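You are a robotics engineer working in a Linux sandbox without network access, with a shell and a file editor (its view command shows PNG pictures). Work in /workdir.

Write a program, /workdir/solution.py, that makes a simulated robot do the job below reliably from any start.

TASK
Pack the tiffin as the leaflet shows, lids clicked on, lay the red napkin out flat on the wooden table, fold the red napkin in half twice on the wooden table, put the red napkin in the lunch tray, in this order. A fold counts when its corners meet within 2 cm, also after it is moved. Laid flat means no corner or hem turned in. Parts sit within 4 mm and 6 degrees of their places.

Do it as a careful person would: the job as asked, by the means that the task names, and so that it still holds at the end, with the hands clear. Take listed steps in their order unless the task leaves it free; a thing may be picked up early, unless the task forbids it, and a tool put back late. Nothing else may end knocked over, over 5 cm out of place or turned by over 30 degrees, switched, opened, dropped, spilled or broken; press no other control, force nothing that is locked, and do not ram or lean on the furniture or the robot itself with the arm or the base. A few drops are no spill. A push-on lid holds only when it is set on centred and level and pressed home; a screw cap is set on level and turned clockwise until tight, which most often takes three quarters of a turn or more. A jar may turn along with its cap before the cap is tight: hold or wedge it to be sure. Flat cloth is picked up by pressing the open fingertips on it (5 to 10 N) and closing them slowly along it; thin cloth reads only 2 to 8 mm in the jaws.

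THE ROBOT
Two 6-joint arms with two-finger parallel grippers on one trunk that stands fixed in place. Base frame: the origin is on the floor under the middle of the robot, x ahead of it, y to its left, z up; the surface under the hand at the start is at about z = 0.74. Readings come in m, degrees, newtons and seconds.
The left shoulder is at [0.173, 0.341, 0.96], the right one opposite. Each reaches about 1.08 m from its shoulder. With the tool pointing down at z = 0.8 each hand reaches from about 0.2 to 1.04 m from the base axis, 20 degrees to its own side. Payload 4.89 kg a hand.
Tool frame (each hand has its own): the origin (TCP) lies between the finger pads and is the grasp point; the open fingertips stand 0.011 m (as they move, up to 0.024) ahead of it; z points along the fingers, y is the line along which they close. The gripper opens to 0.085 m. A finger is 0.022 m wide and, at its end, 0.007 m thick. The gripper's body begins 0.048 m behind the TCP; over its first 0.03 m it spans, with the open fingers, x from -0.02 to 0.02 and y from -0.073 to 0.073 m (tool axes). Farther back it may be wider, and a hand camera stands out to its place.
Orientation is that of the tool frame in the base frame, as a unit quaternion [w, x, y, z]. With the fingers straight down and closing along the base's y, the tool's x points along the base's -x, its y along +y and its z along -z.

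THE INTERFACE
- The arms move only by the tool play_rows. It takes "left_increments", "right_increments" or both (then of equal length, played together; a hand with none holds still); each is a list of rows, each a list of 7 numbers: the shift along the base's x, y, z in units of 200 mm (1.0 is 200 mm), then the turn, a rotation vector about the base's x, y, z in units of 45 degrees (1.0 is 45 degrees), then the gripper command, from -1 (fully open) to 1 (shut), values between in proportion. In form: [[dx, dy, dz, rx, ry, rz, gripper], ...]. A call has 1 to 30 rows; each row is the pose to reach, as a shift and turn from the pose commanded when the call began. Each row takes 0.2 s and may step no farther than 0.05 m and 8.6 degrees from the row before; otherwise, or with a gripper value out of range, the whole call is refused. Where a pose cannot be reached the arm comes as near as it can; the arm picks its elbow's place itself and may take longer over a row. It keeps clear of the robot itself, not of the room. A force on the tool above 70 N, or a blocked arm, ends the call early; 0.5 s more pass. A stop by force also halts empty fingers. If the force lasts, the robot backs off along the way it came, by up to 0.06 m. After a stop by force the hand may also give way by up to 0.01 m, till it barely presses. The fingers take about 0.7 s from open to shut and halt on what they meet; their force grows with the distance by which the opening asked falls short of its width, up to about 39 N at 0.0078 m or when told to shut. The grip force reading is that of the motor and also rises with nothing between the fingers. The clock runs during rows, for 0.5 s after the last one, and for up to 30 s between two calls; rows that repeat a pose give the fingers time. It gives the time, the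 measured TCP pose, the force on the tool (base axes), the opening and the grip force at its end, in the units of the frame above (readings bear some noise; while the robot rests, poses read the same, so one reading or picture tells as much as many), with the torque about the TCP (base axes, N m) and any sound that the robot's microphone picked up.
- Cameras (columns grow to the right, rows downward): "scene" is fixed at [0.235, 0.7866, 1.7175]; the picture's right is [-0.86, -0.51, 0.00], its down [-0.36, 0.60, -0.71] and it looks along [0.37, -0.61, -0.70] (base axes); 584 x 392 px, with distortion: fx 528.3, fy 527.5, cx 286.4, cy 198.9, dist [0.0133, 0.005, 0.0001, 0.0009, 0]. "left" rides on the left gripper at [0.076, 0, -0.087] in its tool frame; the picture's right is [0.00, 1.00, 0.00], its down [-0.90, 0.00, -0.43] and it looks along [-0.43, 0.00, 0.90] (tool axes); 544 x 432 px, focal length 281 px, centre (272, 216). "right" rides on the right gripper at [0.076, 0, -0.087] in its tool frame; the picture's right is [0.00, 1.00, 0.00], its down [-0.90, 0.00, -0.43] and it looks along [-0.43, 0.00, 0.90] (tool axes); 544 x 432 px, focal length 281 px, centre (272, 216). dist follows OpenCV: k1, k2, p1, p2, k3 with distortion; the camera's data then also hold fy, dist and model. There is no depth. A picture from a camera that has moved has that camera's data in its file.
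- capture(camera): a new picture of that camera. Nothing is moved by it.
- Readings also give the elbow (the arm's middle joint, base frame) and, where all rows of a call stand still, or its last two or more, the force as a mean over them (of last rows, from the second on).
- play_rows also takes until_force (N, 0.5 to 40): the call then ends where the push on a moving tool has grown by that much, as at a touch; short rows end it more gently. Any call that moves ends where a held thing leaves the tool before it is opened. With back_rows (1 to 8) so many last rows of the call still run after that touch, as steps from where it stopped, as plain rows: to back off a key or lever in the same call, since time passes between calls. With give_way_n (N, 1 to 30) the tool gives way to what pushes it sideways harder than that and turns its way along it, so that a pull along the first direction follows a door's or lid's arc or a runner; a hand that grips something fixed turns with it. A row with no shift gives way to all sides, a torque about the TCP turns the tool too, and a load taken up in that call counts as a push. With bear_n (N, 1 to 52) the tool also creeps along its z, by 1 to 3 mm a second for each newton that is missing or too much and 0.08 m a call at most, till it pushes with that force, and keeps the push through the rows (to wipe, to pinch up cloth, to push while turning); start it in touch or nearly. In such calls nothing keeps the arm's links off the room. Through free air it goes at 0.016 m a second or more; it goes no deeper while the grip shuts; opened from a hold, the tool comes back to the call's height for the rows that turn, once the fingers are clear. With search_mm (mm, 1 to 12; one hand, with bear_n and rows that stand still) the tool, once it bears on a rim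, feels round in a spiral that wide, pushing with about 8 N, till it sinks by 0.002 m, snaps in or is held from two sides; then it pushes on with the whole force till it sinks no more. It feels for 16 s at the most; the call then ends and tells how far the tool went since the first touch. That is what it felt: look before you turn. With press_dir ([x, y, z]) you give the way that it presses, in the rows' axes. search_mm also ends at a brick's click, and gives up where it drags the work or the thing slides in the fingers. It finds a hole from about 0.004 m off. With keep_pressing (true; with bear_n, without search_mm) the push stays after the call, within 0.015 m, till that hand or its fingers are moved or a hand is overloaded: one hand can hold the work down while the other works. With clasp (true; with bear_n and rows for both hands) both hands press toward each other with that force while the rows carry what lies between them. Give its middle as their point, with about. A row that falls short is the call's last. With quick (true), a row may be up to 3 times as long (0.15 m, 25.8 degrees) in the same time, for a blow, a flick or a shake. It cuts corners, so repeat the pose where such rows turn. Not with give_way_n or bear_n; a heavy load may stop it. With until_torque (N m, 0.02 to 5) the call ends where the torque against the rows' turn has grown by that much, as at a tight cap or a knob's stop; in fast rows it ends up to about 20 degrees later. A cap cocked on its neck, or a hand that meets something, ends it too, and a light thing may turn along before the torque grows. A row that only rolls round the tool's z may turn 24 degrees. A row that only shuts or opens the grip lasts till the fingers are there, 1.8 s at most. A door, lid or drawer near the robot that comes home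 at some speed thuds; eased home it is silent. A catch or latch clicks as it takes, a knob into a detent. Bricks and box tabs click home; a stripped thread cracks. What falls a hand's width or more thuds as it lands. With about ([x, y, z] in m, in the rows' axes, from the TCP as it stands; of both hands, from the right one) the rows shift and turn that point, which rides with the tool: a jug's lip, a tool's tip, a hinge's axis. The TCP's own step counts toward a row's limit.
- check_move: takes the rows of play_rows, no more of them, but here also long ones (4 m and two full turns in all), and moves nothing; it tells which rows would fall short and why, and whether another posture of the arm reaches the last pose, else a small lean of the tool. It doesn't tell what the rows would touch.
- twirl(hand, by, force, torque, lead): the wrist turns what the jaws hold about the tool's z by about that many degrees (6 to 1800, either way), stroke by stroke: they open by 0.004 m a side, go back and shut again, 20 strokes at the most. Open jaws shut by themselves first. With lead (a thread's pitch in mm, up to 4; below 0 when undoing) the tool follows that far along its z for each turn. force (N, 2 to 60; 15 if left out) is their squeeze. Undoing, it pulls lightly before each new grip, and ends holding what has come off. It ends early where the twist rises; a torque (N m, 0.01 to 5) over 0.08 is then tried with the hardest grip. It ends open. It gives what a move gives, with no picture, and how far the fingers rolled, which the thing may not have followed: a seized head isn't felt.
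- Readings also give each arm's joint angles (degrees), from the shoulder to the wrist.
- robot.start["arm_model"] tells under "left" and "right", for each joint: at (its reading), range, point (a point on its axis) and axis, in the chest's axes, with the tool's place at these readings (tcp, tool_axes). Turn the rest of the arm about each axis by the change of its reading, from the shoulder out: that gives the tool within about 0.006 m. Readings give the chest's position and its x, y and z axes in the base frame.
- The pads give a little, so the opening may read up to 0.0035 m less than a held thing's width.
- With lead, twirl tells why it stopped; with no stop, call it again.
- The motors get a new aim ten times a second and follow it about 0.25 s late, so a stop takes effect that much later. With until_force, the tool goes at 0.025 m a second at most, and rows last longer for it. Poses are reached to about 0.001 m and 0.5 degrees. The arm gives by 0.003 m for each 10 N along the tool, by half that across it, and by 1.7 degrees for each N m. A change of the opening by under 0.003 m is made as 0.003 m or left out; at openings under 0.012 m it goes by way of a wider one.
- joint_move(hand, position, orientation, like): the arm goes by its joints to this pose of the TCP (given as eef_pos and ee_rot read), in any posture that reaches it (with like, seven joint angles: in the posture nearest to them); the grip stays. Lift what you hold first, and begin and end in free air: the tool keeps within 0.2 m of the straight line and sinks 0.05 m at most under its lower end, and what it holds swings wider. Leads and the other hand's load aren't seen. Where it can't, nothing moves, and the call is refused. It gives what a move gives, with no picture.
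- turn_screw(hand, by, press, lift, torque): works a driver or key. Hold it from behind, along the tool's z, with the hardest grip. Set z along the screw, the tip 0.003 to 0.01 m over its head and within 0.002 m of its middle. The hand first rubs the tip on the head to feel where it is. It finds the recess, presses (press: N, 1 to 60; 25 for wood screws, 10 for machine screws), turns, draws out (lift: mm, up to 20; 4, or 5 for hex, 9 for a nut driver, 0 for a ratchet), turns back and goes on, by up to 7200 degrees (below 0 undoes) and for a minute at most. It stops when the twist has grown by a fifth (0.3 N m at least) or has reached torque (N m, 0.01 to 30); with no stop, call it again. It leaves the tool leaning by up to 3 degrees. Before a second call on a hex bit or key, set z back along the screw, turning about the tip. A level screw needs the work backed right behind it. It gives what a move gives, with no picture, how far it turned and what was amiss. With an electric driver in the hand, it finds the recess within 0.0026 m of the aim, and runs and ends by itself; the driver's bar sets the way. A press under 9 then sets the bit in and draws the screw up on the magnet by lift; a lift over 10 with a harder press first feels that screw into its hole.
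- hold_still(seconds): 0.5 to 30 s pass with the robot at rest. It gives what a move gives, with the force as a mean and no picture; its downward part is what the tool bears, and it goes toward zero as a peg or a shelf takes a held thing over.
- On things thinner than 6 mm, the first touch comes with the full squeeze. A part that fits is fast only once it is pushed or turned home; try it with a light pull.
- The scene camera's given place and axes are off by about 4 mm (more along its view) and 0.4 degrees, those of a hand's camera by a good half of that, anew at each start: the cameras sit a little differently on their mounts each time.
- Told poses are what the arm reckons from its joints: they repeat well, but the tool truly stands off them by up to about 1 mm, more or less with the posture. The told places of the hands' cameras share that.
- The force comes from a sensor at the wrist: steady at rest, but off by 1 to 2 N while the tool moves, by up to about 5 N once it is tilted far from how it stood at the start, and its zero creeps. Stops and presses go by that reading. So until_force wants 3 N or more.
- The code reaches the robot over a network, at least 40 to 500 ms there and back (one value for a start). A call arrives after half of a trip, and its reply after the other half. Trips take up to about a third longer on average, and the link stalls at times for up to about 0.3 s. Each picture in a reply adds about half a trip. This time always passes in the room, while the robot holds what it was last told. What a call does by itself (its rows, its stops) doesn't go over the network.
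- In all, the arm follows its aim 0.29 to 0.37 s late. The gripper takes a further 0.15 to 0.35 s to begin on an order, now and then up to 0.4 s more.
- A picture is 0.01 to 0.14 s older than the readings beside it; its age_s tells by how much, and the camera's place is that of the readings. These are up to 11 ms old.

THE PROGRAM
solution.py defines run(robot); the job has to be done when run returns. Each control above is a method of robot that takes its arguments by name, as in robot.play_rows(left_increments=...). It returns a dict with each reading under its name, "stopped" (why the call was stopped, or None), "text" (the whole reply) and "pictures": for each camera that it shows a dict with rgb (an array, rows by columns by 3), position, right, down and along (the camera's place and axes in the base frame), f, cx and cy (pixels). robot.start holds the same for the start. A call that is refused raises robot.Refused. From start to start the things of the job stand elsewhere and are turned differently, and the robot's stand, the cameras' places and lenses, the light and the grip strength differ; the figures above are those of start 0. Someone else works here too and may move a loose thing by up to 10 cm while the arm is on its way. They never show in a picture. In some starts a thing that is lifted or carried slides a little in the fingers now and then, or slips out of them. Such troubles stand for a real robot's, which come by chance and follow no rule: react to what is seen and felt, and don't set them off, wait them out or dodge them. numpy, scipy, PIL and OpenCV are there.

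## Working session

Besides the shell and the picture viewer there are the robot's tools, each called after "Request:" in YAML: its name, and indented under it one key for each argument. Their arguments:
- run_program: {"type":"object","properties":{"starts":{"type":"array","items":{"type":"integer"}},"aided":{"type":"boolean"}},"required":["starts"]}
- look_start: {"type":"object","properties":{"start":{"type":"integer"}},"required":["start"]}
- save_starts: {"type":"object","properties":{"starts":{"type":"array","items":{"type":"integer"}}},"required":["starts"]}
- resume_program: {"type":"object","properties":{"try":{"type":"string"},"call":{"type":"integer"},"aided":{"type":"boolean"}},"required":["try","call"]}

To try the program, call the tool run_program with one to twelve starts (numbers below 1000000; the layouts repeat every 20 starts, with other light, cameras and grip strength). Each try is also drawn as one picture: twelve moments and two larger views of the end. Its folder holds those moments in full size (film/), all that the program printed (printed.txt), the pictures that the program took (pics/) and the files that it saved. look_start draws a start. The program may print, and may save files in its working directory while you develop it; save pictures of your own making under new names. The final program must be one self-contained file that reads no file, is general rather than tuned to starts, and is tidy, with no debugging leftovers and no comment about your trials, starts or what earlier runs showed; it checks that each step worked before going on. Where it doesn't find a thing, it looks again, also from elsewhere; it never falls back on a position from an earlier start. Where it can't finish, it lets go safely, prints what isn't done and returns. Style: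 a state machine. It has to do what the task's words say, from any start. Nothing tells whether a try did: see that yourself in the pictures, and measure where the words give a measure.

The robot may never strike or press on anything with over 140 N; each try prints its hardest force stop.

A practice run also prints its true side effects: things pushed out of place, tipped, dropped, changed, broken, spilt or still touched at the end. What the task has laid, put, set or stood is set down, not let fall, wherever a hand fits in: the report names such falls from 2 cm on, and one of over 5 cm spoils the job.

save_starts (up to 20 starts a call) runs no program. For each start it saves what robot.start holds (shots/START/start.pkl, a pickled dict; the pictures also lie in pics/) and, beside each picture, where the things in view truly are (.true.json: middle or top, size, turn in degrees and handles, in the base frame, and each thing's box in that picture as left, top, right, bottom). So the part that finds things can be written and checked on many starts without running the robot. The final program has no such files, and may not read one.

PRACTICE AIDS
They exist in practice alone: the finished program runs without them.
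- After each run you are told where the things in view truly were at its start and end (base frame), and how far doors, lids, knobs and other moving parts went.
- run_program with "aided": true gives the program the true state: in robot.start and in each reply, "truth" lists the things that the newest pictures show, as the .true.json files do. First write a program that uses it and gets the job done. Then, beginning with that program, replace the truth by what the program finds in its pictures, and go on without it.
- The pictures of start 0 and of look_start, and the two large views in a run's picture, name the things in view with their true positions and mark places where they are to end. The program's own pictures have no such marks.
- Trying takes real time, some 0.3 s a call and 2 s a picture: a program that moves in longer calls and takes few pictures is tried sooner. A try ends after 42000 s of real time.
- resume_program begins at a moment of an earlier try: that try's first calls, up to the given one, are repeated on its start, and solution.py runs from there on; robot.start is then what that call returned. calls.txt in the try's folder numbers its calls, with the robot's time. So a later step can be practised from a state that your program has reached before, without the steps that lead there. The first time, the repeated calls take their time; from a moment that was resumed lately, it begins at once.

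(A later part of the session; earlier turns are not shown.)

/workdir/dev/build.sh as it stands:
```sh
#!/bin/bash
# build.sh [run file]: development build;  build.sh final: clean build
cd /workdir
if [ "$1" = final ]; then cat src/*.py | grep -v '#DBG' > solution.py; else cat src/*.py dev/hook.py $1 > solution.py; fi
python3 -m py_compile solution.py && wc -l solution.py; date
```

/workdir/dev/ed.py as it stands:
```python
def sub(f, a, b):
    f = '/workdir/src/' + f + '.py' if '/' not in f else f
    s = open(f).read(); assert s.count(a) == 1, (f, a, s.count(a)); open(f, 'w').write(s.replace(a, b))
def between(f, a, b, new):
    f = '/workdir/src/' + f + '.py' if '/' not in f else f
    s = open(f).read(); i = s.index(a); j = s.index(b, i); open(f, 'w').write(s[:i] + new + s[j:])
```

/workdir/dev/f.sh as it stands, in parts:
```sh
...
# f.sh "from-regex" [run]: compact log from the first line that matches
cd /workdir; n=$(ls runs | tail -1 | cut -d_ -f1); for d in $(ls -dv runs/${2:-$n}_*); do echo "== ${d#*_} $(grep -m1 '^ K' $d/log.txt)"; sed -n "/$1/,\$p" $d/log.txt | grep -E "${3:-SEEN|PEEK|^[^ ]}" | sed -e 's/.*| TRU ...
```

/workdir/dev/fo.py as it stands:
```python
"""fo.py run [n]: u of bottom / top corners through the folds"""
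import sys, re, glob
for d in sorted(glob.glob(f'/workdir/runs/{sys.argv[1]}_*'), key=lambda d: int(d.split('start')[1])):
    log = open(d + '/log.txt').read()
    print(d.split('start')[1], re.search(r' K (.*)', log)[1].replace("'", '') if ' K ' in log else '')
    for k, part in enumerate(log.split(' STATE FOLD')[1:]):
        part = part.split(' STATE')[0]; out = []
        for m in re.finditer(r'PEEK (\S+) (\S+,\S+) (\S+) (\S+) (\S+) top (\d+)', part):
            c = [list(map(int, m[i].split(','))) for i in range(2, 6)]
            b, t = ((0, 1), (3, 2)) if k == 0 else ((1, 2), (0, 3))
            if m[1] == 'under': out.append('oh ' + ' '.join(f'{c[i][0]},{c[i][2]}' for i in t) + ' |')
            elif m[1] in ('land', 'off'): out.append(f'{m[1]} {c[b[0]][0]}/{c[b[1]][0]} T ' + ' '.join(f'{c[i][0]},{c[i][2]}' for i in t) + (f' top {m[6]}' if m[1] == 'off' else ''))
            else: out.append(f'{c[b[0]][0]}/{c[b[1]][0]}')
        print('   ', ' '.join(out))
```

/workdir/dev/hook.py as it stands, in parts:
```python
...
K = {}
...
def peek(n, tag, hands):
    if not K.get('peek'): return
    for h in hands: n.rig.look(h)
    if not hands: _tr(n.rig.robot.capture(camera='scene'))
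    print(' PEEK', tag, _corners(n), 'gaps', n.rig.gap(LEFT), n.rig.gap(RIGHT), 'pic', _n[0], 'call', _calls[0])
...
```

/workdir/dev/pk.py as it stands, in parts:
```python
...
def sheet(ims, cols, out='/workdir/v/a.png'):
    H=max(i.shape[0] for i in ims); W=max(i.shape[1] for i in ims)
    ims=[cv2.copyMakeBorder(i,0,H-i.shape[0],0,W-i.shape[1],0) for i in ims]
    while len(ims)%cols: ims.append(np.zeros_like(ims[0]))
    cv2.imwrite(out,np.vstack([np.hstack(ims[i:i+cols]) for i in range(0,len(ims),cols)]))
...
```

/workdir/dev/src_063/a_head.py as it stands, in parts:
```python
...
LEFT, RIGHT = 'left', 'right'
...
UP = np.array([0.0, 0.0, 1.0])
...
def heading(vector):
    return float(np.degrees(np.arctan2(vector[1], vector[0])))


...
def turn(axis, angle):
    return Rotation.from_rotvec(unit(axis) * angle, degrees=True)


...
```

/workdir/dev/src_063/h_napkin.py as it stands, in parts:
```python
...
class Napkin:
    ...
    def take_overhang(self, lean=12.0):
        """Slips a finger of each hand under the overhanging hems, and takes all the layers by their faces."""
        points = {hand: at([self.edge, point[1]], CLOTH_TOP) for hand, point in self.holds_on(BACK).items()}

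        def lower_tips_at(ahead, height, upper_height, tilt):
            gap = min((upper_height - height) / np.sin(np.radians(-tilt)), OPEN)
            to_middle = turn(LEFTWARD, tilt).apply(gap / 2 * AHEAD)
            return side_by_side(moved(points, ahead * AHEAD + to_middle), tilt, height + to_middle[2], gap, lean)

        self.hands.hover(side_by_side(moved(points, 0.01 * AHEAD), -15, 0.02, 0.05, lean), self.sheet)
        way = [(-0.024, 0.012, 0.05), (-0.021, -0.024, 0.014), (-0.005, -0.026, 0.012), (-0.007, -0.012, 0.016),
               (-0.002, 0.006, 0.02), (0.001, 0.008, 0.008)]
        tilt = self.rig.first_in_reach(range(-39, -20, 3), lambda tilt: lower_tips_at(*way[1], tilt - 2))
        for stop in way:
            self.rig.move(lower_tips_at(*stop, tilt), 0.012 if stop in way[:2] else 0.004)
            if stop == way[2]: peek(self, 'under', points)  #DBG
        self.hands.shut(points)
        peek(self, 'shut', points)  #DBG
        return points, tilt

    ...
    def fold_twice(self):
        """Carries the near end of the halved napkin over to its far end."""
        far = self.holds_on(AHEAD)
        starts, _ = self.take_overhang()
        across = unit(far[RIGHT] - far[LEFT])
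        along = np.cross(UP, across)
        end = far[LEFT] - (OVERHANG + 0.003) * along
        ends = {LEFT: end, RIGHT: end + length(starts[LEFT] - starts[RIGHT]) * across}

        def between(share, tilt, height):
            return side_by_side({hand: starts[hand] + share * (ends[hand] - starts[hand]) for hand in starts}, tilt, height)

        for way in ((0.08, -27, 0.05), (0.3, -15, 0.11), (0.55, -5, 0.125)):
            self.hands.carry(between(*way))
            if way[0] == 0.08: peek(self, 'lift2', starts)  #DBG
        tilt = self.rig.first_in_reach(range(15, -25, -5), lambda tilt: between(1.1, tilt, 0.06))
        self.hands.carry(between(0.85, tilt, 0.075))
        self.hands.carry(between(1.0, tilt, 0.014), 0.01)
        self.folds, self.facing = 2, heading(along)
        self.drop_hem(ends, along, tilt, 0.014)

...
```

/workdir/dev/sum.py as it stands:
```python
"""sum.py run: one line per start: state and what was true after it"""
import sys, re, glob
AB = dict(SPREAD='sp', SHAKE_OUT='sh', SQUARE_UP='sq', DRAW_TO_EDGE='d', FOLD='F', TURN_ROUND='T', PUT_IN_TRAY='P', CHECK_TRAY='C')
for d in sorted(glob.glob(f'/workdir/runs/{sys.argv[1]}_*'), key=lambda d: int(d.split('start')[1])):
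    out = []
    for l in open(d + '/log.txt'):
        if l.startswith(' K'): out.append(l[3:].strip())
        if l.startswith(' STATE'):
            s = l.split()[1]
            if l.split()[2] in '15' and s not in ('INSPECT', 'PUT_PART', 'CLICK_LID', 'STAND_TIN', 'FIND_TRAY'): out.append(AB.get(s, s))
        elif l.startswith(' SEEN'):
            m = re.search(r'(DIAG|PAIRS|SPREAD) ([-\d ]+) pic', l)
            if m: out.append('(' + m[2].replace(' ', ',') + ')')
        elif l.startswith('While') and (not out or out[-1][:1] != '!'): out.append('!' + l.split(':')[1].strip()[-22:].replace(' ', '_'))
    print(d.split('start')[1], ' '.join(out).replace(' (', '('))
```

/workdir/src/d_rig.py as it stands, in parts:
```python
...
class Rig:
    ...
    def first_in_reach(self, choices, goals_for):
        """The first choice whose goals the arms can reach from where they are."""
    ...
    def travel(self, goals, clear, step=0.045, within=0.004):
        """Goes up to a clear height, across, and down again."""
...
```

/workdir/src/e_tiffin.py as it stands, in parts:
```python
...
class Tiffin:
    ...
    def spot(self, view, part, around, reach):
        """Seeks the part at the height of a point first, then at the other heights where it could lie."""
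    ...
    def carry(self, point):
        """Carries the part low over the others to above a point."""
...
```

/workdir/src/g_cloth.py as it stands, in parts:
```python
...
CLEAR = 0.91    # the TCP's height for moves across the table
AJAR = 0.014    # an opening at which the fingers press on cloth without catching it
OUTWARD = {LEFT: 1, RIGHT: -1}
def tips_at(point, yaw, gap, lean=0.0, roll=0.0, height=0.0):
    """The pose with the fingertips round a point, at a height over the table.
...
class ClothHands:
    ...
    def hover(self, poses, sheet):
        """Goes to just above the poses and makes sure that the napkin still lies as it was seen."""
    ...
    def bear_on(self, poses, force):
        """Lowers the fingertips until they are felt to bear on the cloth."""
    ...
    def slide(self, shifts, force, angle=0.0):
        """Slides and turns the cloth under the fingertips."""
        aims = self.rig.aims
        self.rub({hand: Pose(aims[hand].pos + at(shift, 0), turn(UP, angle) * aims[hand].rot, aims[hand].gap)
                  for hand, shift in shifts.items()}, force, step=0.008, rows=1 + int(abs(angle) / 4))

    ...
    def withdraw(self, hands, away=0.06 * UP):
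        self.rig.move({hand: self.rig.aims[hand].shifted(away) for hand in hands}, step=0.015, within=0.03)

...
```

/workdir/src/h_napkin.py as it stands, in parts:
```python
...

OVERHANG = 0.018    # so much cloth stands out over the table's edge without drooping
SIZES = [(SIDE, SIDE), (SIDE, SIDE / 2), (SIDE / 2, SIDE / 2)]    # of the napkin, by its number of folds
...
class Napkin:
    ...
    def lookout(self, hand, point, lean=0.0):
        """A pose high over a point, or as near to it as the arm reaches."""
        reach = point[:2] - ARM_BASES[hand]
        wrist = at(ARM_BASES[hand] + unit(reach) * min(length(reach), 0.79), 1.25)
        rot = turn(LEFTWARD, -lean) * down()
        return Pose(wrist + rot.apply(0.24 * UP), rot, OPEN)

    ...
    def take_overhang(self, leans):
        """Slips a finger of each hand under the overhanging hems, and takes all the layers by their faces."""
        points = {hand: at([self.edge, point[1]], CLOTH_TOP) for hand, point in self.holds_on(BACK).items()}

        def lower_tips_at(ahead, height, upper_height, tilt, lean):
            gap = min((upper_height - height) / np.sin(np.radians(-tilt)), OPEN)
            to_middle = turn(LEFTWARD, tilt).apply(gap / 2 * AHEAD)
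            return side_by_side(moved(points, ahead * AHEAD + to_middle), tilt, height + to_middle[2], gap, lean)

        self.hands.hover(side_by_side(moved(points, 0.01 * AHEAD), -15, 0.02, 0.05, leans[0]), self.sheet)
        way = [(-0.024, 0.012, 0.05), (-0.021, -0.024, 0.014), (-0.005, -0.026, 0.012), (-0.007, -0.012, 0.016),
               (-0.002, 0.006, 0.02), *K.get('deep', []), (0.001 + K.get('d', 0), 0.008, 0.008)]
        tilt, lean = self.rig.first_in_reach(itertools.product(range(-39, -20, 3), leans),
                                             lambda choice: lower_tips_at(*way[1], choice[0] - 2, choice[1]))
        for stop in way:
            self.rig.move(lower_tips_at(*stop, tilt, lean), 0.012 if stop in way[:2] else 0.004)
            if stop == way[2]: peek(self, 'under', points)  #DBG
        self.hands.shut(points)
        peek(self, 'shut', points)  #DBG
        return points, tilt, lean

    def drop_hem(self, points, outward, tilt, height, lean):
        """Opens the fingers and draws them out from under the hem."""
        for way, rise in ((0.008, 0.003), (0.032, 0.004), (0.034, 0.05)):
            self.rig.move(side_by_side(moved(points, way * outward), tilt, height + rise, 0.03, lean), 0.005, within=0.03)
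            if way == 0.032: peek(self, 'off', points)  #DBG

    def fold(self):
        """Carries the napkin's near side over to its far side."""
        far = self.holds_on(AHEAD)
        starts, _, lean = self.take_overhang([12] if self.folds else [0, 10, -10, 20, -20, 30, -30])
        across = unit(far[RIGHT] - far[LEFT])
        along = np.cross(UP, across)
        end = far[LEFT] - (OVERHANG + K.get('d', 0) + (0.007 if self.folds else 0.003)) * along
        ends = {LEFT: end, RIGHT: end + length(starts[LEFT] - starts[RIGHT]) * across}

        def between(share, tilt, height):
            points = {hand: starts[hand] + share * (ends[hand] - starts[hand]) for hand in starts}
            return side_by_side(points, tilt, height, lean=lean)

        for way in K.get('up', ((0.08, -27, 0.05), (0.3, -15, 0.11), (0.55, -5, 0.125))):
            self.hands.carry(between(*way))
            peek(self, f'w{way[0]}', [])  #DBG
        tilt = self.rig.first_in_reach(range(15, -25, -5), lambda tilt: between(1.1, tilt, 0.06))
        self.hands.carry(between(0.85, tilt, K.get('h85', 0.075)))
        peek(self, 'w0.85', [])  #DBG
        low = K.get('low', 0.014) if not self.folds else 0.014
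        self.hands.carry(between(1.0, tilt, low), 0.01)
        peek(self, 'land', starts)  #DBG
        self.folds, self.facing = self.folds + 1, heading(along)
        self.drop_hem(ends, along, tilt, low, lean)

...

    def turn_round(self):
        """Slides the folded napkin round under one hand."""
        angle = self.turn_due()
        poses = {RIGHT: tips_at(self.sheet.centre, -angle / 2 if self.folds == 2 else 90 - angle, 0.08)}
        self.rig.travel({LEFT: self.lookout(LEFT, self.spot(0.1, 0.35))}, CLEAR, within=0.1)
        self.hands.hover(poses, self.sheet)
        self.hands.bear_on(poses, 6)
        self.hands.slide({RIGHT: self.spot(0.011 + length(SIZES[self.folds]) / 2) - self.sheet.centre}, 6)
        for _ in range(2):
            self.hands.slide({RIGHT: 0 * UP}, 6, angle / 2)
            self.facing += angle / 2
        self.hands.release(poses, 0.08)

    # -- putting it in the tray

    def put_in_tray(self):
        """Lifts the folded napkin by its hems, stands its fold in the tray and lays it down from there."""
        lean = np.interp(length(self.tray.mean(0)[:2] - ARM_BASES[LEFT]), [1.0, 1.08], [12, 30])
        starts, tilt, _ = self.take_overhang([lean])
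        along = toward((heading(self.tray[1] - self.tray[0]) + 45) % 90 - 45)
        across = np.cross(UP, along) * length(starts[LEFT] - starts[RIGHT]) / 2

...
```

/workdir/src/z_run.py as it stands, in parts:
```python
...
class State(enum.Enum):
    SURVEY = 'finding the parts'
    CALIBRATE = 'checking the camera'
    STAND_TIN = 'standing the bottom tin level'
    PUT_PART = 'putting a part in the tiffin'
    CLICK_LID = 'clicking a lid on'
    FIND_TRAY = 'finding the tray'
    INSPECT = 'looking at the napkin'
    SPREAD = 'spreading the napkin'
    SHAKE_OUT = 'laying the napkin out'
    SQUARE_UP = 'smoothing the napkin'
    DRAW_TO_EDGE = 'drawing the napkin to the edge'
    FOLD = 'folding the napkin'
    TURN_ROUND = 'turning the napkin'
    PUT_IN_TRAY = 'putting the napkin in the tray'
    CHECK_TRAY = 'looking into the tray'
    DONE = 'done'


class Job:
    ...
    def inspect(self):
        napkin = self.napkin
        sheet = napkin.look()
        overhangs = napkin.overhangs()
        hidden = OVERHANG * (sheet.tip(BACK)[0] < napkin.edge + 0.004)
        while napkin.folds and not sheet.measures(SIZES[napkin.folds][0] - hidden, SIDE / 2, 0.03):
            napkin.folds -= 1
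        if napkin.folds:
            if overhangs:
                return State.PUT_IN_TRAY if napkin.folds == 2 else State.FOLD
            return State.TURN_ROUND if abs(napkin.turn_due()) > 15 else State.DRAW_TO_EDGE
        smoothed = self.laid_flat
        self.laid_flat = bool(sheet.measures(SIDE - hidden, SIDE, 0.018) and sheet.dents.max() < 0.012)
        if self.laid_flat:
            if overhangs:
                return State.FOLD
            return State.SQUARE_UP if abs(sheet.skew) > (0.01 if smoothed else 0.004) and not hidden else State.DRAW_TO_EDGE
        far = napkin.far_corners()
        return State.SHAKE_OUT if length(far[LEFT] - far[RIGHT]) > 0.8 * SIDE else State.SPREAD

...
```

```bash
cd /workdir/dev; python3 - <<'E'
from ed import *
sub('h_napkin', "OVERHANG = 0.018 ", "OVERHANG = 0.021 ")
sub('h_napkin', "(-0.002, 0.006, 0.02), *K.get('deep', []), (0.001 + K.get('d', 0), 0.008, 0.008)]", "(-0.002, 0.006, 0.02), (0.001, 0.008, 0.008)]")
sub('h_napkin', "(OVERHANG + K.get('d', 0) + (0.007 if self.folds else 0.003))", "(OVERHANG + 0.003)")
between('h_napkin', "        for way in K.get('up'", "    # -- putting it in the tray", '''        for way in ((0.08, -27, 0.05), (0.3, -15, 0.12), (0.53, -5, 0.145)):
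            self.hands.carry(between(*way))
        tilt = self.rig.first_in_reach(range(15, -25, -5), lambda tilt: between(1.1, tilt, 0.06))
        self.hands.carry(between(0.85, tilt, 0.08))
        self.hands.carry(between(1.0, tilt, 0.014), 0.01)
        peek(self, 'land', starts)  #DBG
        self.folds, self.facing = self.folds + 1, heading(along)
        self.drop_hem(ends, along, tilt, 0.014, lean)

    def turn_due(self):
        """The turn that would make an end of the halved napkin, or the hems of the quartered one, face the robot."""
        far_left, far_right, _, near_left = self.sheet.corners
        long_way = heading(max(far_left - near_left, far_left - far_right, key=length))
        if self.folds == 1:
            return (45 - long_way) % 180 - 45
        self.facing += (long_way - self.facing + 45) % 90 - 45
        return -180 - self.facing

    def turn_half(self):
        """Slides the halved napkin round, with a hand on each end."""
        angle, centre, strokes = self.turn_due(), self.sheet.centre, 6
        spoke = turn(UP, -angle).apply([-0.135, -0.03, 0])
        poses = {hand: tips_at(centre + side * spoke, 90 - angle, AJAR) for hand, side in OUTWARD.items()}
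        self.hands.hover(poses, self.sheet)
        self.hands.bear_on(poses, 5)
        for _ in range(strokes):
            chord = turn(UP, angle / strokes).apply(spoke) - spoke
            self.hands.slide({hand: side * chord + (self.spot(0.2) - centre) / strokes for hand, side in OUTWARD.items()},
                             5, angle / strokes)
            spoke += chord
        self.hands.withdraw(poses)

    def turn_quarter(self):
        """Slides the quartered napkin round under one hand."""
        angle = self.turn_due()
        poses = {RIGHT: tips_at(self.sheet.centre, -angle / 2, 0.08)}
        self.rig.travel({LEFT: self.lookout(LEFT, self.spot(0.1, 0.35))}, CLEAR, within=0.1)
        self.hands.hover(poses, self.sheet)
        self.hands.bear_on(poses, 6)
        self.hands.slide({RIGHT: self.spot(0.135) - self.sheet.centre}, 6)
        for _ in range(2):
            self.hands.slide({RIGHT: 0 * UP}, 6, angle / 2)
            self.facing += angle / 2
        self.hands.withdraw(poses)

''')
sub('z_run', "    TURN_ROUND = 'turning the napkin'\n", "    TURN_HALF = 'turning the halved napkin'\n    TURN_QUARTER = 'turning the quartered napkin'\n")
sub('z_run', '''    def turn_round(self):
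        self.napkin.turn_round()
''', '''    def turn_half(self):
        self.napkin.turn_half()
        return State.INSPECT

    def turn_quarter(self):
        self.napkin.turn_quarter()
''')
sub('z_run', '''            if overhangs:
                return State.PUT_IN_TRAY if napkin.folds == 2 else State.FOLD
            return State.TURN_ROUND if abs(napkin.turn_due()) > 15 else State.DRAW_TO_EDGE
''', '''            if overhangs:
                return State.FOLD if napkin.folds == 1 else State.PUT_IN_TRAY
            if abs(napkin.turn_due()) > 15:
                return State.TURN_HALF if napkin.folds == 1 else State.TURN_QUARTER
            return State.DRAW_TO_EDGE
''')
sub('/workdir/dev/sum.py', "TURN_ROUND='T'", "TURN_ROUND='T', TURN_HALF='T', TURN_QUARTER='Q'")
E
cat > x.py <<'E'
def setup(i):
    K.update(peek=1, limit=dict(SPREAD=1, SHAKE_OUT=3, DRAW_TO_EDGE=8, SQUARE_UP=3, FOLD=3, PUT_IN_TRAY=2, INSPECT=25))
E
cd ..; dev/build.sh dev/x.py
```

```text
1764 solution.py
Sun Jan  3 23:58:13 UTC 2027
```

Request:
run_program:
  starts: [10,13,15,17,18,19,21,22,27,44,49,50]
  aided: true

```text
start 10: the program ran to its end; ended at 378 s after 183 calls; force stops 0; side effects: none; picture: runs/069_start10/film.png
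truly, at the start (base frame, m): bottom tiffin tin middle [0.607, 0.177, 0.768], turned 86.0 degrees; mini mayo tub middle [0.529, 0.447, 0.76], turned 50.0 degrees; cooling ring middle [0.679, 0.405, 0.758], turned -89.0 degrees; cutlet tin middle [0.813, 0.274, 0.773], turned -89.0 degrees; white tub lid middle [0.575, 0.286, 0.755], turned -89.0 degrees; tiffin lid middle [0.812, 0.404, 0.765], turned -89.0 degrees; red napkin middle [0.734, 0.007, 0.754], its own corners [[0.901, 0.091, 0.741], [0.894, -0.089, 0.744], [0.569, -0.078, 0.741], [0.573, 0.087, 0.742]], 40% lying open; wooden table top [0.892, 0.005, 0.74], turned -90.0 degrees; lunch tray top [0.691, -0.323, 0.744], turned -90.0 degrees; tiffin board middle [0.705, 0.337, 0.744], turned -89.0 degrees; lunch tray middle [0.691, -0.323, 0.749], turned -90.0 degrees
truly, at the end (base frame, m): bottom tiffin tin middle [0.679, 0.274, 0.771], turned 87.0 degrees; mini mayo tub middle [0.694, 0.26, 0.776], turned -23.0 degrees; cooling ring middle [0.679, 0.405, 0.758], turned -89.0 degrees; cutlet tin middle [0.813, 0.274, 0.773], turned -89.0 degrees; white tub lid middle [0.573, 0.283, 0.755], turned -89.0 degrees; tiffin lid middle [0.812, 0.404, 0.765], turned -89.0 degrees; red napkin middle [0.734, 0.007, 0.754], its own corners [[0.901, 0.091, 0.741], [0.894, -0.089, 0.744], [0.569, -0.078, 0.741], [0.573, 0.087, 0.742]], 40% lying open; lunch tray top [0.691, -0.323, 0.744], turned -90.0 degrees; tiffin board middle [0.705, 0.337, 0.744], turned -89.0 degrees; lunch tray middle [0.691, -0.323, 0.749], turned -90.0 degrees; tiffin leaflet middle [1.081, 0.125, 0.873], turned -90.0 degrees
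While putting a part in the tiffin: the mayo tub slipped out of the fingers
While putting a part in the tiffin: the mayo tub slipped out of the fingers
While putting a part in the tiffin: the mayo tub is not between the fingers
While putting a part in the tiffin: the mayo tub is not between the fingers
While putting a part in the tiffin: the mayo tub is not between the fingers
While putting a part in the tiffin: the mayo tub is not between the fingers
While putting a part in the tiffin: the mayo tub is not between the fingers
While putting a part in the tiffin: the mayo tub is not between the fingers
While putting a part in the tiffin: the mayo tub is not between the fingers
While putting a part in the tiffin: the mayo tub is not between the fingers
While putting a part in the tiffin: the mayo tub is not between the fingers
Not done: pack the tiffin, lay the napkin out flat, fold it once, fold it twice, put it in the tray

start 13: the program ran to its end; ended at 750 s after 415 calls; force stops 0; side effects: none; picture: runs/069_start13/film.png
truly, at the start (base frame, m): bottom tiffin tin middle [0.576, 0.219, 0.771], turned -90.0 degrees; mini mayo tub middle [0.432, 0.317, 0.76], turned -93.0 degrees; cooling ring middle [0.581, 0.351, 0.758], turned -90.0 degrees; cutlet tin middle [0.714, 0.219, 0.773], turned -90.0 degrees; white tub lid middle [0.464, 0.175, 0.755], turned -19.0 degrees; tiffin lid middle [0.714, 0.349, 0.765], turned -90.0 degrees; red napkin middle [0.634, -0.043, 0.754], its own corners [[0.801, 0.041, 0.741], [0.794, -0.138, 0.744], [0.469, -0.128, 0.741], [0.473, 0.037, 0.742]], 40% lying open; wooden table top [0.793, -0.045, 0.74], turned -90.0 degrees; lunch tray top [0.577, -0.373, 0.744], turned -90.0 degrees; lunch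 tray middle [0.577, -0.373, 0.749], turned -90.0 degrees; tiffin board middle [0.606, 0.283, 0.744], turned -90.0 degrees; tiffin leaflet middle [0.981, 0.075, 0.873], turned -90.0 degrees
truly, at the end (base frame, m): bottom tiffin tin middle [0.576, 0.219, 0.771], turned -90.0 degrees; cutlet tin middle [0.576, 0.219, 0.812], turned -90.0 degrees; tiffin lid middle [0.576, 0.219, 0.847], turned -90.0 degrees; red napkin middle [0.579, -0.374, 0.747], its own corners [[0.499, -0.46, 0.751], [0.497, -0.466, 0.745], [0.494, -0.456, 0.746], [0.495, -0.457, 0.75]], 26% lying open; wooden table top [0.793, -0.045, 0.74], turned -90.0 degrees; lunch tray top [0.577, -0.373, 0.744], turned -90.0 degrees; lunch tray middle [0.577, -0.373, 0.749], turned -90.0 degrees; tiffin board middle [0.606, 0.283, 0.744], turned -90.0 degrees
While putting a part in the tiffin: the cutlet tin has slipped
While drawing the napkin to the edge: the napkin is no longer where it was

start 15: the program ran to its end; ended at 648 s after 400 calls; force stops 0; side effects: none; picture: runs/069_start15/film.png
truly, at the start (base frame, m): bottom tiffin tin middle [0.576, 0.169, 0.771], turned -90.0 degrees; mini mayo tub middle [0.438, 0.098, 0.759], turned -68.0 degrees; cooling ring middle [0.581, 0.301, 0.758], turned -90.0 degrees; cutlet tin middle [0.714, 0.169, 0.773], turned -90.0 degrees; white tub lid middle [0.478, 0.334, 0.755], turned 176.0 degrees; tiffin lid middle [0.714, 0.299, 0.765], turned -90.0 degrees; red napkin middle [0.634, -0.093, 0.754], its own corners [[0.801, -0.009, 0.741], [0.794, -0.188, 0.744], [0.469, -0.178, 0.741], [0.473, -0.013, 0.742]], 40% lying open; wooden table top [0.793, -0.095, 0.74], turned -90.0 degrees; lunch tray top [0.591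, -0.423, 0.744], turned -90.0 degrees; lunch tray middle [0.591, -0.423, 0.749], turned -90.0 degrees; tiffin board middle [0.606, 0.233, 0.744], turned -90.0 degrees
truly, at the end (base frame, m): bottom tiffin tin middle [0.576, 0.169, 0.771], turned -90.0 degrees; cutlet tin middle [0.575, 0.169, 0.812], turned -89.0 degrees; tiffin lid middle [0.575, 0.169, 0.847], turned -90.0 degrees; red napkin middle [0.592, -0.426, 0.746], its own corners [[0.508, -0.513, 0.748], [0.509, -0.515, 0.745], [0.508, -0.512, 0.745], [0.507, -0.508, 0.748]], 26% lying open; wooden table top [0.793, -0.095, 0.74], turned -90.0 degrees; lunch tray top [0.591, -0.423, 0.744], turned -90.0 degrees; lunch tray middle [0.591, -0.423, 0.749], turned -90.0 degrees; tiffin board middle [0.606, 0.233, 0.744], turned -90.0 degrees
While putting a part in the tiffin: the tub lid is not between the fingers

start 17: the program ran to its end; ended at 665 s after 366 calls; force stops 0; side effects: none; picture: runs/069_start17/film.png
truly, at the start (base frame, m): bottom tiffin tin middle [0.676, 0.269, 0.771], turned -90.0 degrees; mini mayo tub middle [0.56, 0.361, 0.762], turned -123.0 degrees; cooling ring middle [0.681, 0.401, 0.758], turned -90.0 degrees; cutlet tin middle [0.814, 0.269, 0.773], turned -90.0 degrees; white tub lid middle [0.566, 0.259, 0.755], turned -45.0 degrees; tiffin lid middle [0.814, 0.399, 0.765], turned -90.0 degrees; red napkin middle [0.734, 0.007, 0.754], its own corners [[0.901, 0.091, 0.741], [0.894, -0.089, 0.744], [0.569, -0.078, 0.741], [0.573, 0.087, 0.742]], 40% lying open; wooden table top [0.892, 0.005, 0.74], turned -90.0 degrees; lunch tray middle [0.691, -0.323, 0.749], turned -90.0 degrees; tiffin board middle [0.706, 0.333, 0.744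], turned -90.0 degrees
truly, at the end (base frame, m): bottom tiffin tin middle [0.676, 0.269, 0.771], turned -90.0 degrees; cutlet tin middle [0.675, 0.269, 0.812], turned -90.0 degrees; tiffin lid middle [0.675, 0.269, 0.847], turned -90.0 degrees; red napkin middle [0.69, -0.318, 0.747], its own corners [[0.622, -0.416, 0.745], [0.606, -0.412, 0.745], [0.607, -0.404, 0.746], [0.602, -0.391, 0.75]], 26% lying open; wooden table top [0.892, 0.005, 0.74], turned -90.0 degrees; lunch tray top [0.691, -0.323, 0.744], turned -90.0 degrees; lunch tray middle [0.691, -0.323, 0.749], turned -90.0 degrees; tiffin board middle [0.706, 0.333, 0.744], turned -90.0 degrees
While drawing the napkin to the edge: the napkin is no longer where it was

start 18: the program ran to its end; ended at 683 s after 407 calls; force stops 0; side effects: none; picture: runs/069_start18/film.png
truly, at the start (base frame, m): bottom tiffin tin middle [0.625, 0.214, 0.771], turned -91.0 degrees; mini mayo tub middle [0.501, 0.302, 0.762], turned 57.0 degrees; cooling ring middle [0.632, 0.346, 0.758], turned -91.0 degrees; cutlet tin middle [0.763, 0.212, 0.773], turned -91.0 degrees; white tub lid middle [0.488, 0.162, 0.752], turned -99.0 degrees; tiffin lid middle [0.765, 0.342, 0.765], turned -91.0 degrees; red napkin middle [0.684, -0.043, 0.754], its own corners [[0.851, 0.041, 0.741], [0.844, -0.139, 0.744], [0.519, -0.128, 0.741], [0.523, 0.037, 0.742]], 40% lying open; wooden table top [0.842, -0.045, 0.74], turned -90.0 degrees; lunch tray top [0.641, -0.373, 0.744], turned -90.0 degrees; tiffin board middle [0.656, 0.277, 0.744], turned -91.0 degrees; lunch tray middle [0.641, -0.373, 0.749], turned -90.0 degrees
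truly, at the end (base frame, m): bottom tiffin tin middle [0.626, 0.213, 0.771], turned -91.0 degrees; cutlet tin middle [0.626, 0.212, 0.812], turned -90.0 degrees; tiffin lid middle [0.626, 0.212, 0.847], turned -91.0 degrees; red napkin middle [0.647, -0.373, 0.746], its own corners [[0.572, -0.456, 0.756], [0.565, -0.466, 0.745], [0.564, -0.464, 0.745], [0.563, -0.455, 0.75]], 26% lying open; wooden table top [0.842, -0.045, 0.74], turned -90.0 degrees; lunch tray top [0.641, -0.373, 0.744], turned -90.0 degrees; lunch tray middle [0.641, -0.373, 0.749], turned -90.0 degrees; tiffin board middle [0.656, 0.277, 0.744], turned -91.0 degrees
While putting a part in the tiffin: the cooling ring is not between the fingers

start 19: the program ran to its end; ended at 984 s after 470 calls; force stops 0; side effects: none; picture: runs/069_start19/film.png
truly, at the start (base frame, m): bottom tiffin tin middle [0.576, 0.169, 0.771], turned -90.0 degrees; mini mayo tub middle [0.449, 0.321, 0.762], turned 167.0 degrees; cooling ring middle [0.581, 0.301, 0.758], turned -90.0 degrees; cutlet tin middle [0.714, 0.169, 0.773], turned -90.0 degrees; white tub lid middle [0.444, 0.11, 0.752], turned -18.0 degrees; tiffin lid middle [0.714, 0.299, 0.765], turned -90.0 degrees; red napkin middle [0.634, -0.093, 0.754], its own corners [[0.801, -0.009, 0.741], [0.794, -0.188, 0.744], [0.469, -0.178, 0.741], [0.473, -0.013, 0.742]], 40% lying open; wooden table top [0.793, -0.095, 0.74], turned -90.0 degrees; lunch tray top [0.591, -0.423, 0.744], turned -90.0 degrees; tiffin board middle [0.606, 0.233, 0.744], turned -90.0 degrees; lunch tray middle [0.591, -0.423, 0.749], turned -90.0 degrees
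truly, at the end (base frame, m): red napkin middle [0.593, -0.421, 0.747], its own corners [[0.517, -0.512, 0.747], [0.508, -0.513, 0.745], [0.508, -0.503, 0.746], [0.51, -0.505, 0.748]], 26% lying open; wooden table top [0.793, -0.095, 0.74], turned -90.0 degrees; lunch tray top [0.591, -0.423, 0.744], turned -90.0 degrees; lunch tray middle [0.591, -0.423, 0.749], turned -90.0 degrees; tiffin board middle [0.606, 0.233, 0.744], turned -90.0 degrees
While putting a part in the tiffin: the mayo tub does not go into its place
While putting a part in the tiffin: the cutlet tin has slipped
While putting a part in the tiffin: the cutlet tin has slipped
While putting a part in the tiffin: the cutlet tin has slipped
While drawing the napkin to the edge: the napkin is no longer where it was

start 21: the program ran to its end; ended at 659 s after 385 calls; force stops 0; side effects: none; picture: runs/069_start21/film.png
truly, at the start (base frame, m): bottom tiffin tin middle [0.576, 0.119, 0.771], turned -90.0 degrees; mini mayo tub middle [0.446, 0.218, 0.762], turned -34.0 degrees; cooling ring middle [0.581, 0.251, 0.758], turned -90.0 degrees; cutlet tin middle [0.714, 0.119, 0.773], turned -90.0 degrees; white tub lid middle [0.471, 0.113, 0.755], turned 20.0 degrees; tiffin lid middle [0.714, 0.249, 0.765], turned -90.0 degrees; red napkin middle [0.634, -0.143, 0.754], its own corners [[0.801, -0.059, 0.741], [0.794, -0.239, 0.744], [0.469, -0.228, 0.741], [0.473, -0.063, 0.742]], 40% lying open; wooden table top [0.792, -0.145, 0.74], turned -90.0 degrees; lunch tray top [0.591, -0.473, 0.744], turned -90.0 degrees; tiffin board middle [0.606, 0.183, 0.744], turned -90.0 degrees; lunch tray middle [0.591, -0.473, 0.749], turned -90.0 degrees
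truly, at the end (base frame, m): bottom tiffin tin middle [0.577, 0.119, 0.771], turned -90.0 degrees; cutlet tin middle [0.577, 0.119, 0.812], turned -90.0 degrees; tiffin lid middle [0.577, 0.119, 0.847], turned -90.0 degrees; red napkin middle [0.588, -0.474, 0.746], its own corners [[0.51, -0.56, 0.747], [0.506, -0.564, 0.745], [0.501, -0.557, 0.745], [0.503, -0.559, 0.746]], 26% lying open; wooden table top [0.792, -0.145, 0.74], turned -90.0 degrees; lunch tray top [0.591, -0.473, 0.744], turned -90.0 degrees; lunch tray middle [0.591, -0.473, 0.749], turned -90.0 degrees; tiffin board middle [0.606, 0.183, 0.744], turned -90.0 degrees

start 22: the program ran to its end; ended at 581 s after 372 calls; force stops 0; side effects: none; picture: runs/069_start22/film.png
truly, at the start (base frame, m): bottom tiffin tin middle [0.626, 0.169, 0.771], turned -90.0 degrees; mini mayo tub middle [0.539, 0.349, 0.762], turned -172.0 degrees; cooling ring middle [0.631, 0.301, 0.758], turned -90.0 degrees; cutlet tin middle [0.764, 0.169, 0.773], turned -90.0 degrees; white tub lid middle [0.492, 0.264, 0.755], turned -20.0 degrees; tiffin lid middle [0.764, 0.299, 0.765], turned -90.0 degrees; red napkin middle [0.684, -0.093, 0.754], its own corners [[0.851, -0.009, 0.741], [0.844, -0.188, 0.744], [0.519, -0.178, 0.741], [0.523, -0.013, 0.742]], 40% lying open; wooden table top [0.843, -0.095, 0.74], turned -90.0 degrees; lunch tray top [0.641, -0.423, 0.744], turned -90.0 degrees; tiffin board middle [0.656, 0.233, 0.744], turned -90.0 degrees; lunch tray middle [0.641, -0.423, 0.749], turned -90.0 degrees
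truly, at the end (base frame, m): red napkin middle [0.64, -0.426, 0.746], its own corners [[0.559, -0.511, 0.748], [0.553, -0.515, 0.745], [0.553, -0.511, 0.746], [0.557, -0.508, 0.748]], 26% lying open; wooden table top [0.843, -0.095, 0.74], turned -90.0 degrees; lunch tray top [0.641, -0.423, 0.744], turned -90.0 degrees; lunch tray middle [0.641, -0.423, 0.749], turned -90.0 degrees; tiffin board middle [0.656, 0.233, 0.744], turned -90.0 degrees

start 27: the program ran to its end; ended at 648 s after 388 calls; force stops 0; side effects: none; picture: runs/069_start27/film.png
truly, at the start (base frame, m): bottom tiffin tin middle [0.623, 0.177, 0.771], turned -90.0 degrees; mini mayo tub middle [0.519, 0.22, 0.762], turned -166.0 degrees; cooling ring middle [0.628, 0.309, 0.758], turned -90.0 degrees; cutlet tin middle [0.761, 0.177, 0.773], turned -90.0 degrees; white tub lid middle [0.524, 0.099, 0.751], turned 71.0 degrees; tiffin lid middle [0.761, 0.307, 0.765], turned -90.0 degrees; red napkin middle [0.684, -0.093, 0.754], its own corners [[0.851, -0.009, 0.741], [0.844, -0.188, 0.744], [0.519, -0.178, 0.741], [0.523, -0.013, 0.742]], 40% lying open; wooden table top [0.843, -0.095, 0.74], turned -90.0 degrees; lunch tray top [0.619, -0.427, 0.744], turned -92.0 degrees; lunch tray middle [0.619, -0.427, 0.749], turned -92.0 degrees; tiffin board middle [0.653, 0.241, 0.744], turned -90.0 degrees
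truly, at the end (base frame, m): bottom tiffin tin middle [0.624, 0.177, 0.771], turned -90.0 degrees; cutlet tin middle [0.623, 0.176, 0.812], turned -89.0 degrees; tiffin lid middle [0.623, 0.176, 0.847], turned -90.0 degrees; red napkin middle [0.621, -0.428, 0.746], its own corners [[0.537, -0.514, 0.748], [0.534, -0.515, 0.745], [0.533, -0.51, 0.745], [0.536, -0.509, 0.748]], 26% lying open; wooden table top [0.843, -0.095, 0.74], turned -90.0 degrees; lunch tray top [0.619, -0.427, 0.744], turned -92.0 degrees; lunch tray middle [0.619, -0.427, 0.749], turned -92.0 degrees; tiffin board middle [0.653, 0.241, 0.744], turned -90.0 degrees

start 44: the program ran to its end; ended at 681 s after 394 calls; force stops 0; side effects: none; picture: runs/069_start44/film.png
truly, at the start (base frame, m): bottom tiffin tin middle [0.724, 0.169, 0.771], turned -91.0 degrees; mini mayo tub middle [0.609, 0.326, 0.762], turned 130.0 degrees; cooling ring middle [0.731, 0.301, 0.758], turned -91.0 degrees; cutlet tin middle [0.862, 0.166, 0.773], turned -91.0 degrees; white tub lid middle [0.597, 0.098, 0.751], turned -172.0 degrees; tiffin lid middle [0.864, 0.296, 0.765], turned -91.0 degrees; red napkin middle [0.784, -0.093, 0.754], its own corners [[0.951, -0.009, 0.741], [0.944, -0.188, 0.744], [0.619, -0.178, 0.741], [0.623, -0.013, 0.742]], 40% lying open; wooden table top [0.943, -0.095, 0.74], turned -90.0 degrees; lunch tray top [0.741, -0.423, 0.744], turned -90.0 degrees; lunch tray middle [0.741, -0.423, 0.749], turned -90.0 degrees; tiffin board middle [0.755, 0.232, 0.744], turned -91.0 degrees
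truly, at the end (base frame, m): bottom tiffin tin middle [0.725, 0.168, 0.771], turned -91.0 degrees; cutlet tin middle [0.724, 0.168, 0.812], turned -91.0 degrees; tiffin lid middle [0.724, 0.168, 0.847], turned -91.0 degrees; red napkin middle [0.746, -0.424, 0.747], its own corners [[0.662, -0.512, 0.748], [0.67, -0.517, 0.745], [0.669, -0.516, 0.745], [0.659, -0.508, 0.748]], 26% lying open; wooden table top [0.943, -0.095, 0.74], turned -90.0 degrees; lunch tray top [0.741, -0.423, 0.744], turned -90.0 degrees; lunch tray middle [0.741, -0.423, 0.749], turned -90.0 degrees; tiffin board middle [0.755, 0.232, 0.744], turned -91.0 degrees

start 49: the program ran to its end; ended at 733 s after 406 calls; force stops 0; side effects: none; picture: runs/069_start49/film.png
truly, at the start (base frame, m): bottom tiffin tin middle [0.526, 0.319, 0.771], turned -90.0 degrees; mini mayo tub middle [0.425, 0.401, 0.762], turned -75.0 degrees; cooling ring middle [0.531, 0.451, 0.758], turned -90.0 degrees; cutlet tin middle [0.664, 0.319, 0.773], turned -90.0 degrees; white tub lid middle [0.389, 0.257, 0.751], turned -57.0 degrees; tiffin lid middle [0.664, 0.449, 0.765], turned -90.0 degrees; red napkin middle [0.584, 0.057, 0.754], its own corners [[0.751, 0.141, 0.741], [0.744, -0.039, 0.744], [0.419, -0.028, 0.741], [0.423, 0.137, 0.742]], 40% lying open; wooden table top [0.742, 0.055, 0.74], turned -90.0 degrees; lunch tray top [0.541, -0.273, 0.744], turned -90.0 degrees; tiffin board middle [0.556, 0.383, 0.744], turned -90.0 degrees; lunch tray middle [0.541, -0.273, 0.749], turned -90.0 degrees; tiffin leaflet middle [0.931, 0.175, 0.873], turned -90.0 degrees
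truly, at the end (base frame, m): bottom tiffin tin middle [0.527, 0.319, 0.771], turned -90.0 degrees; cutlet tin middle [0.526, 0.318, 0.812], turned -90.0 degrees; tiffin lid middle [0.526, 0.318, 0.847], turned -90.0 degrees; red napkin middle [0.539, -0.276, 0.746], its own corners [[0.457, -0.363, 0.748], [0.454, -0.363, 0.745], [0.454, -0.362, 0.746], [0.454, -0.359, 0.748]], 27% lying open; wooden table top [0.742, 0.055, 0.74], turned -90.0 degrees; lunch tray top [0.541, -0.273, 0.744], turned -90.0 degrees; lunch tray middle [0.541, -0.273, 0.749], turned -90.0 degrees; tiffin board middle [0.556, 0.383, 0.744], turned -90.0 degrees
While putting a part in the tiffin: the tub lid is not between the fingers

start 50: the program ran to its end; ended at 661 s after 408 calls; force stops 0; side effects: none; picture: runs/069_start50/film.png
truly, at the start (base frame, m): bottom tiffin tin middle [0.607, 0.177, 0.768], turned 86.0 degrees; mini mayo tub middle [0.529, 0.447, 0.76], turned 50.0 degrees; cooling ring middle [0.679, 0.405, 0.758], turned -89.0 degrees; cutlet tin middle [0.813, 0.274, 0.773], turned -89.0 degrees; white tub lid middle [0.575, 0.286, 0.755], turned -89.0 degrees; tiffin lid middle [0.812, 0.404, 0.765], turned -89.0 degrees; red napkin middle [0.734, 0.007, 0.754], its own corners [[0.901, 0.091, 0.741], [0.894, -0.089, 0.744], [0.569, -0.078, 0.741], [0.573, 0.087, 0.742]], 40% lying open; lunch tray top [0.691, -0.323, 0.744], turned -90.0 degrees; lunch tray middle [0.691, -0.323, 0.749], turned -90.0 degrees; tiffin board middle [0.705, 0.337, 0.744], turned -89.0 degrees
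truly, at the end (base frame, m): bottom tiffin tin middle [0.682, 0.274, 0.771], turned 87.0 degrees; cutlet tin middle [0.682, 0.273, 0.812], turned -89.0 degrees; tiffin lid middle [0.682, 0.273, 0.847], turned -89.0 degrees; red napkin middle [0.688, -0.325, 0.746], its own corners [[0.609, -0.413, 0.748], [0.6, -0.412, 0.745], [0.601, -0.409, 0.746], [0.606, -0.41, 0.748]], 27% lying open; wooden table top [0.892, 0.005, 0.74], turned -90.0 degrees; lunch tray top [0.691, -0.323, 0.744], turned -90.0 degrees; lunch tray middle [0.691, -0.323, 0.749], turned -90.0 degrees; tiffin board middle [0.705, 0.337, 0.744], turned -89.0 degrees
```

```bash
cd /workdir; python3 dev/sum.py 069 | sed "s/'//g"; python3 dev/fo.py 069 | paste - - - | sed -e 's/  */ /g' | head -0; python3 dev/fo.py 069 | sed -e 's/| [0-9/]* /| /'; grep -E 'SEEN|PEEK|STATE' runs/069_start17/log.txt | sed -n '/STATE FOLD/,$p' | grep -v INSPECT | sed -e 's/ open [0-9.]*//' -e 's/ call .*//' -e 's/share.*dents//' -e 's/PEEK //'
```

```text
10 !ped_out_of_the_fingers
13 !cutlet_tin_has_slipped(7) sp(10) sh(13) sq(-0) d(1) F(4,12) T(4,11) d(5,12) F(14) Q(14) d !no_longer_where_it_was(14) d(15) P C(10)
15 !ot_between_the_fingers(7) sp(10) sh(11) sq(3) d(1) F(3,2) T(5,2) d(4,3) F(8) Q(7) d(8) P C(8)
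17 (6) sp(8) sh(12) d(9) F(18,11) T(20,12) d(20,11) F(28) Q(28) d !no_longer_where_it_was(28) d(27) P C(32)
18 !ot_between_the_fingers(6) sp(11) sh(14) sq(2) d(1) F(2,3) T(2,2) d(2,2) F(26) Q(25) d(23) P C(16)
19 !_not_go_into_its_place(7) sp(6) sh(9) sq(-5) d(-4) F(8,11) T(8,11) d(8,11) F(13) Q(12) d !no_longer_where_it_was(12) d(13) P C(13)
21 (6) sp(8) sh(2) sq(-2) d(-0) F(6,8) T(4,8) d(6,8) F(9) Q(8) d(9) P C(10)
22 (7) sp(12) sh(11) sq(1) d(-1) F(1,3) T(2,3) d(2,3) F(7) Q(8) d(8) P C(9)
27 (7) sp(15) sh(13) sq(5) d(5) F(5,7) T(6,6) d(6,6) F(6) Q(6) d(7) P C(7)
44 (7) sp(8) sh(13) sq(3) d(2) F(1,1) T(2,1) d(2,1) F(15) Q(15) d(14) P C(15)
49 !ot_between_the_fingers(6) sp(12) sh(11) sq(-0) d(0) F(2,2) T(3,2) d(2,2) F(5) Q(6) d(7) P C(5)
50 (6) sp(8) sh(14) sq(1) d(1) F(3,14) T(3,3) d(3,4) F(6) Q(6) d(8) P C(10)
10 
13 
    oh -17,-5 -17,-5 | land 338/339 T 315,31 314,30 off 338/339 T 335,2 328,1 top 14
    oh -10,-13 -11,-8 | land 337/339 T 317,40 317,37 off 337/339 T 338,12 342,5 top 26
15 
    oh -17,-6 -19,-5 | land 335/336 T 311,35 315,39 off 335/336 T 332,2 334,2 top 9
    oh -13,-10 -13,-8 | land 335/336 T 317,34 318,34 off 335/336 T 337,4 339,4 top 15
17 
    oh -16,-3 -18,-5 | land 340/337 T 311,30 312,30 off 340/337 T 322,3 326,1 top 16
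    oh -10,-11 -12,-12 | land 335/333 T 311,26 314,40 off 335/333 T 325,2 341,6 top 24
18 
    oh -16,-6 -17,-6 | land 336/338 T 314,33 314,36 off 336/338 T 335,2 336,1 top 9
    oh -6,-13 -9,-10 | land 341/342 T 308,16 316,40 off 342/343 T 331,21 347,6 top 21
19 
    oh -15,-9 -14,-11 | land 334/335 T 312,28 309,36 off 334/335 T 326,1 324,2 top 15
    oh -14,-9 -15,-9 | land 342/342 T 314,33 316,38 off 343/342 T 335,4 344,4 top 26
21 
    oh -14,-9 -14,-6 | land 327/336 T 310,39 311,38 off 327/337 T 331,5 331,1 top 15
    oh -10,-12 -10,-4 | land 334/339 T 316,27 318,33 off 334/339 T 331,3 340,2 top 24
22 
    oh -17,-5 -19,-7 | land 336/337 T 312,31 313,34 off 336/337 T 335,2 334,1 top 10
    oh -14,-5 -14,-4 | land 338/338 T 313,31 314,31 off 338/338 T 333,4 336,4 top 15
27 
    oh -15,-8 -18,-5 | land 337/338 T 314,35 314,35 off 337/338 T 333,2 332,1 top 12
    oh -13,-10 -12,-7 | land 338/339 T 314,37 315,36 off 338/339 T 337,4 339,4 top 21
44 
    oh -17,-6 -18,-5 | land 337/338 T 310,35 307,34 off 337/338 T 338,1 338,1 top 8
    oh -15,-9 -14,-7 | land 336/336 T 308,38 308,41 off 336/336 T 342,5 347,5 top 18
49 
    oh -16,-4 -19,-5 | land 338/338 T 316,35 316,37 off 338/338 T 336,1 337,2 top 9
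    oh -14,-8 -15,-7 | land 337/337 T 317,33 318,35 off 338/337 T 338,4 341,4 top 13
50 
    oh -16,-7 -18,-6 | land 337/338 T 315,33 314,34 off 337/338 T 336,2 332,14 top 14
    oh -12,-11 -11,-9 | land 337/338 T 311,35 312,35 off 338/339 T 335,4 337,4 top 14
 STATE FOLD 5 372.5
 choice (-39, 0)
 under 340,174,1 337,-175,1 -18,-179,-5 -16,170,-3 top 6 DIAG 9 gaps 0.0603 0.0603 pic 68
 shut 340,174,1 337,-175,1 -9,-177,23 -8,168,22 top 23 DIAG 9 gaps 0.0016 0.0016 pic 70
 choice 15
 land 340,174,1 337,-175,1 312,-173,30 311,173,30 top 30 PAIRS 41 38 gaps 0.0016 0.0016 pic 72
 off 340,174,1 337,-175,1 326,-176,1 322,176,3 top 16 PAIRS 18 11 gaps 0.0296 0.0296 pic 74
 SEEN 332,176 332,-171 159,-174 159,176  [2. 0. 2. 2.] | TRUE 340,174,1 337,-175,1 326,-176,1 322,176,3 top 16 PAIRS 18 11 pic 76
 STATE TURN_HALF 5 422.7
 SEEN 376,85 373,-90 25,-85 29,91  [0. 4. 2. 2.] | TRUE 32,99,1 379,89,1 380,77,2 29,79,2 top 16 PAIRS 20 12 pic 79
 STATE DRAW_TO_EDGE 5 454.4
 SEEN 332,74 322,-98 0,-85 0,92  [0. 1. 3. 0.] | TRUE -14,98,-10 336,77,1 336,66,2 -16,78,-11 top 14 PAIRS 20 11 pic 82
 drawn 1.3
 STATE FOLD 5 478.9
 choice (-39, 12)
 under -10,98,-11 336,77,1 336,66,2 -12,79,-12 top 16 PAIRS 19 11 gaps 0.0603 0.0601 pic 85
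 shut -4,96,18 335,77,1 333,69,2 -15,73,31 top 31 PAIRS 29 8 gaps 0.0021 0.0023 pic 87
 choice 15
 land 311,79,26 335,77,1 333,70,2 314,56,40 top 40 SPREAD 49 gaps 0.0021 0.0023 pic 89
 off 325,80,2 335,77,1 333,70,2 341,57,6 top 24 SPREAD 28 gaps 0.0299 0.0304 pic 91
 SEEN 342,78 324,-98 151,-98 160,81  [10.  0.  3.  0.] | TRUE 325,80,2 335,77,1 333,70,2 341,57,6 top 24 SPREAD 28 pic 93
 STATE TURN_QUARTER 5 529.0
 SEEN 221,93 226,-82 42,-93 45,86  [1. 0. 8. 1.] | TRUE 59,-94,2 50,-93,1 51,-84,2 42,-72,6 top 24 SPREAD 28 pic 96
 STATE DRAW_TO_EDGE 5 566.7
 SEEN 220,92 227,-83 42,-92 46,86  [0. 1. 8. 0.] | TRUE 59,-94,2 50,-93,1 51,-84,2 42,-72,6 top 24 SPREAD 28 pic 99
 STATE DRAW_TO_EDGE 5 582.9
 SEEN 156,96 165,-83 0,-92 0,85  [1. 1. 0. 0.] | TRUE -3,-95,1 -12,-94,0 -10,-85,1 -19,-73,5 top 21 SPREAD 27 pic 101
 drawn 1.4
 STATE PUT_IN_TRAY 5 603.4
 choice (-39, np.float64(12.0))
 under -3,-95,1 -12,-94,0 -10,-85,1 -19,-73,5 top 20 SPREAD 27 gaps 0.0608 0.0603 pic 104
 shut -1,-95,17 -5,-92,20 -5,-84,20 -11,-71,28 top 28 SPREAD 28 gaps 0.0029 0.0031 pic 106
 lift3 27,-96,75 23,-92,78 24,-84,79 18,-71,87 top 90 SPREAD 29 gaps 0.0029 0.0029 pic 108
 choice (0.08, -25)
 trayshift [ 6. -3.  0.]
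 choice -35
 off 122,-409,5 106,-405,5 107,-397,6 102,-384,10 top 21 SPREAD 32 gaps 0.0299 0.0299 pic 112
 STATE CHECK_TRAY 5 657.7
 SEEN 272,-219 282,-391 102,-406 99,-224  [1. 0. 6. 3.] | TRUE 122,-409,5 106,-405,5 107,-397,6 102,-384,10 top 21 SPREAD 32 pic 113
```

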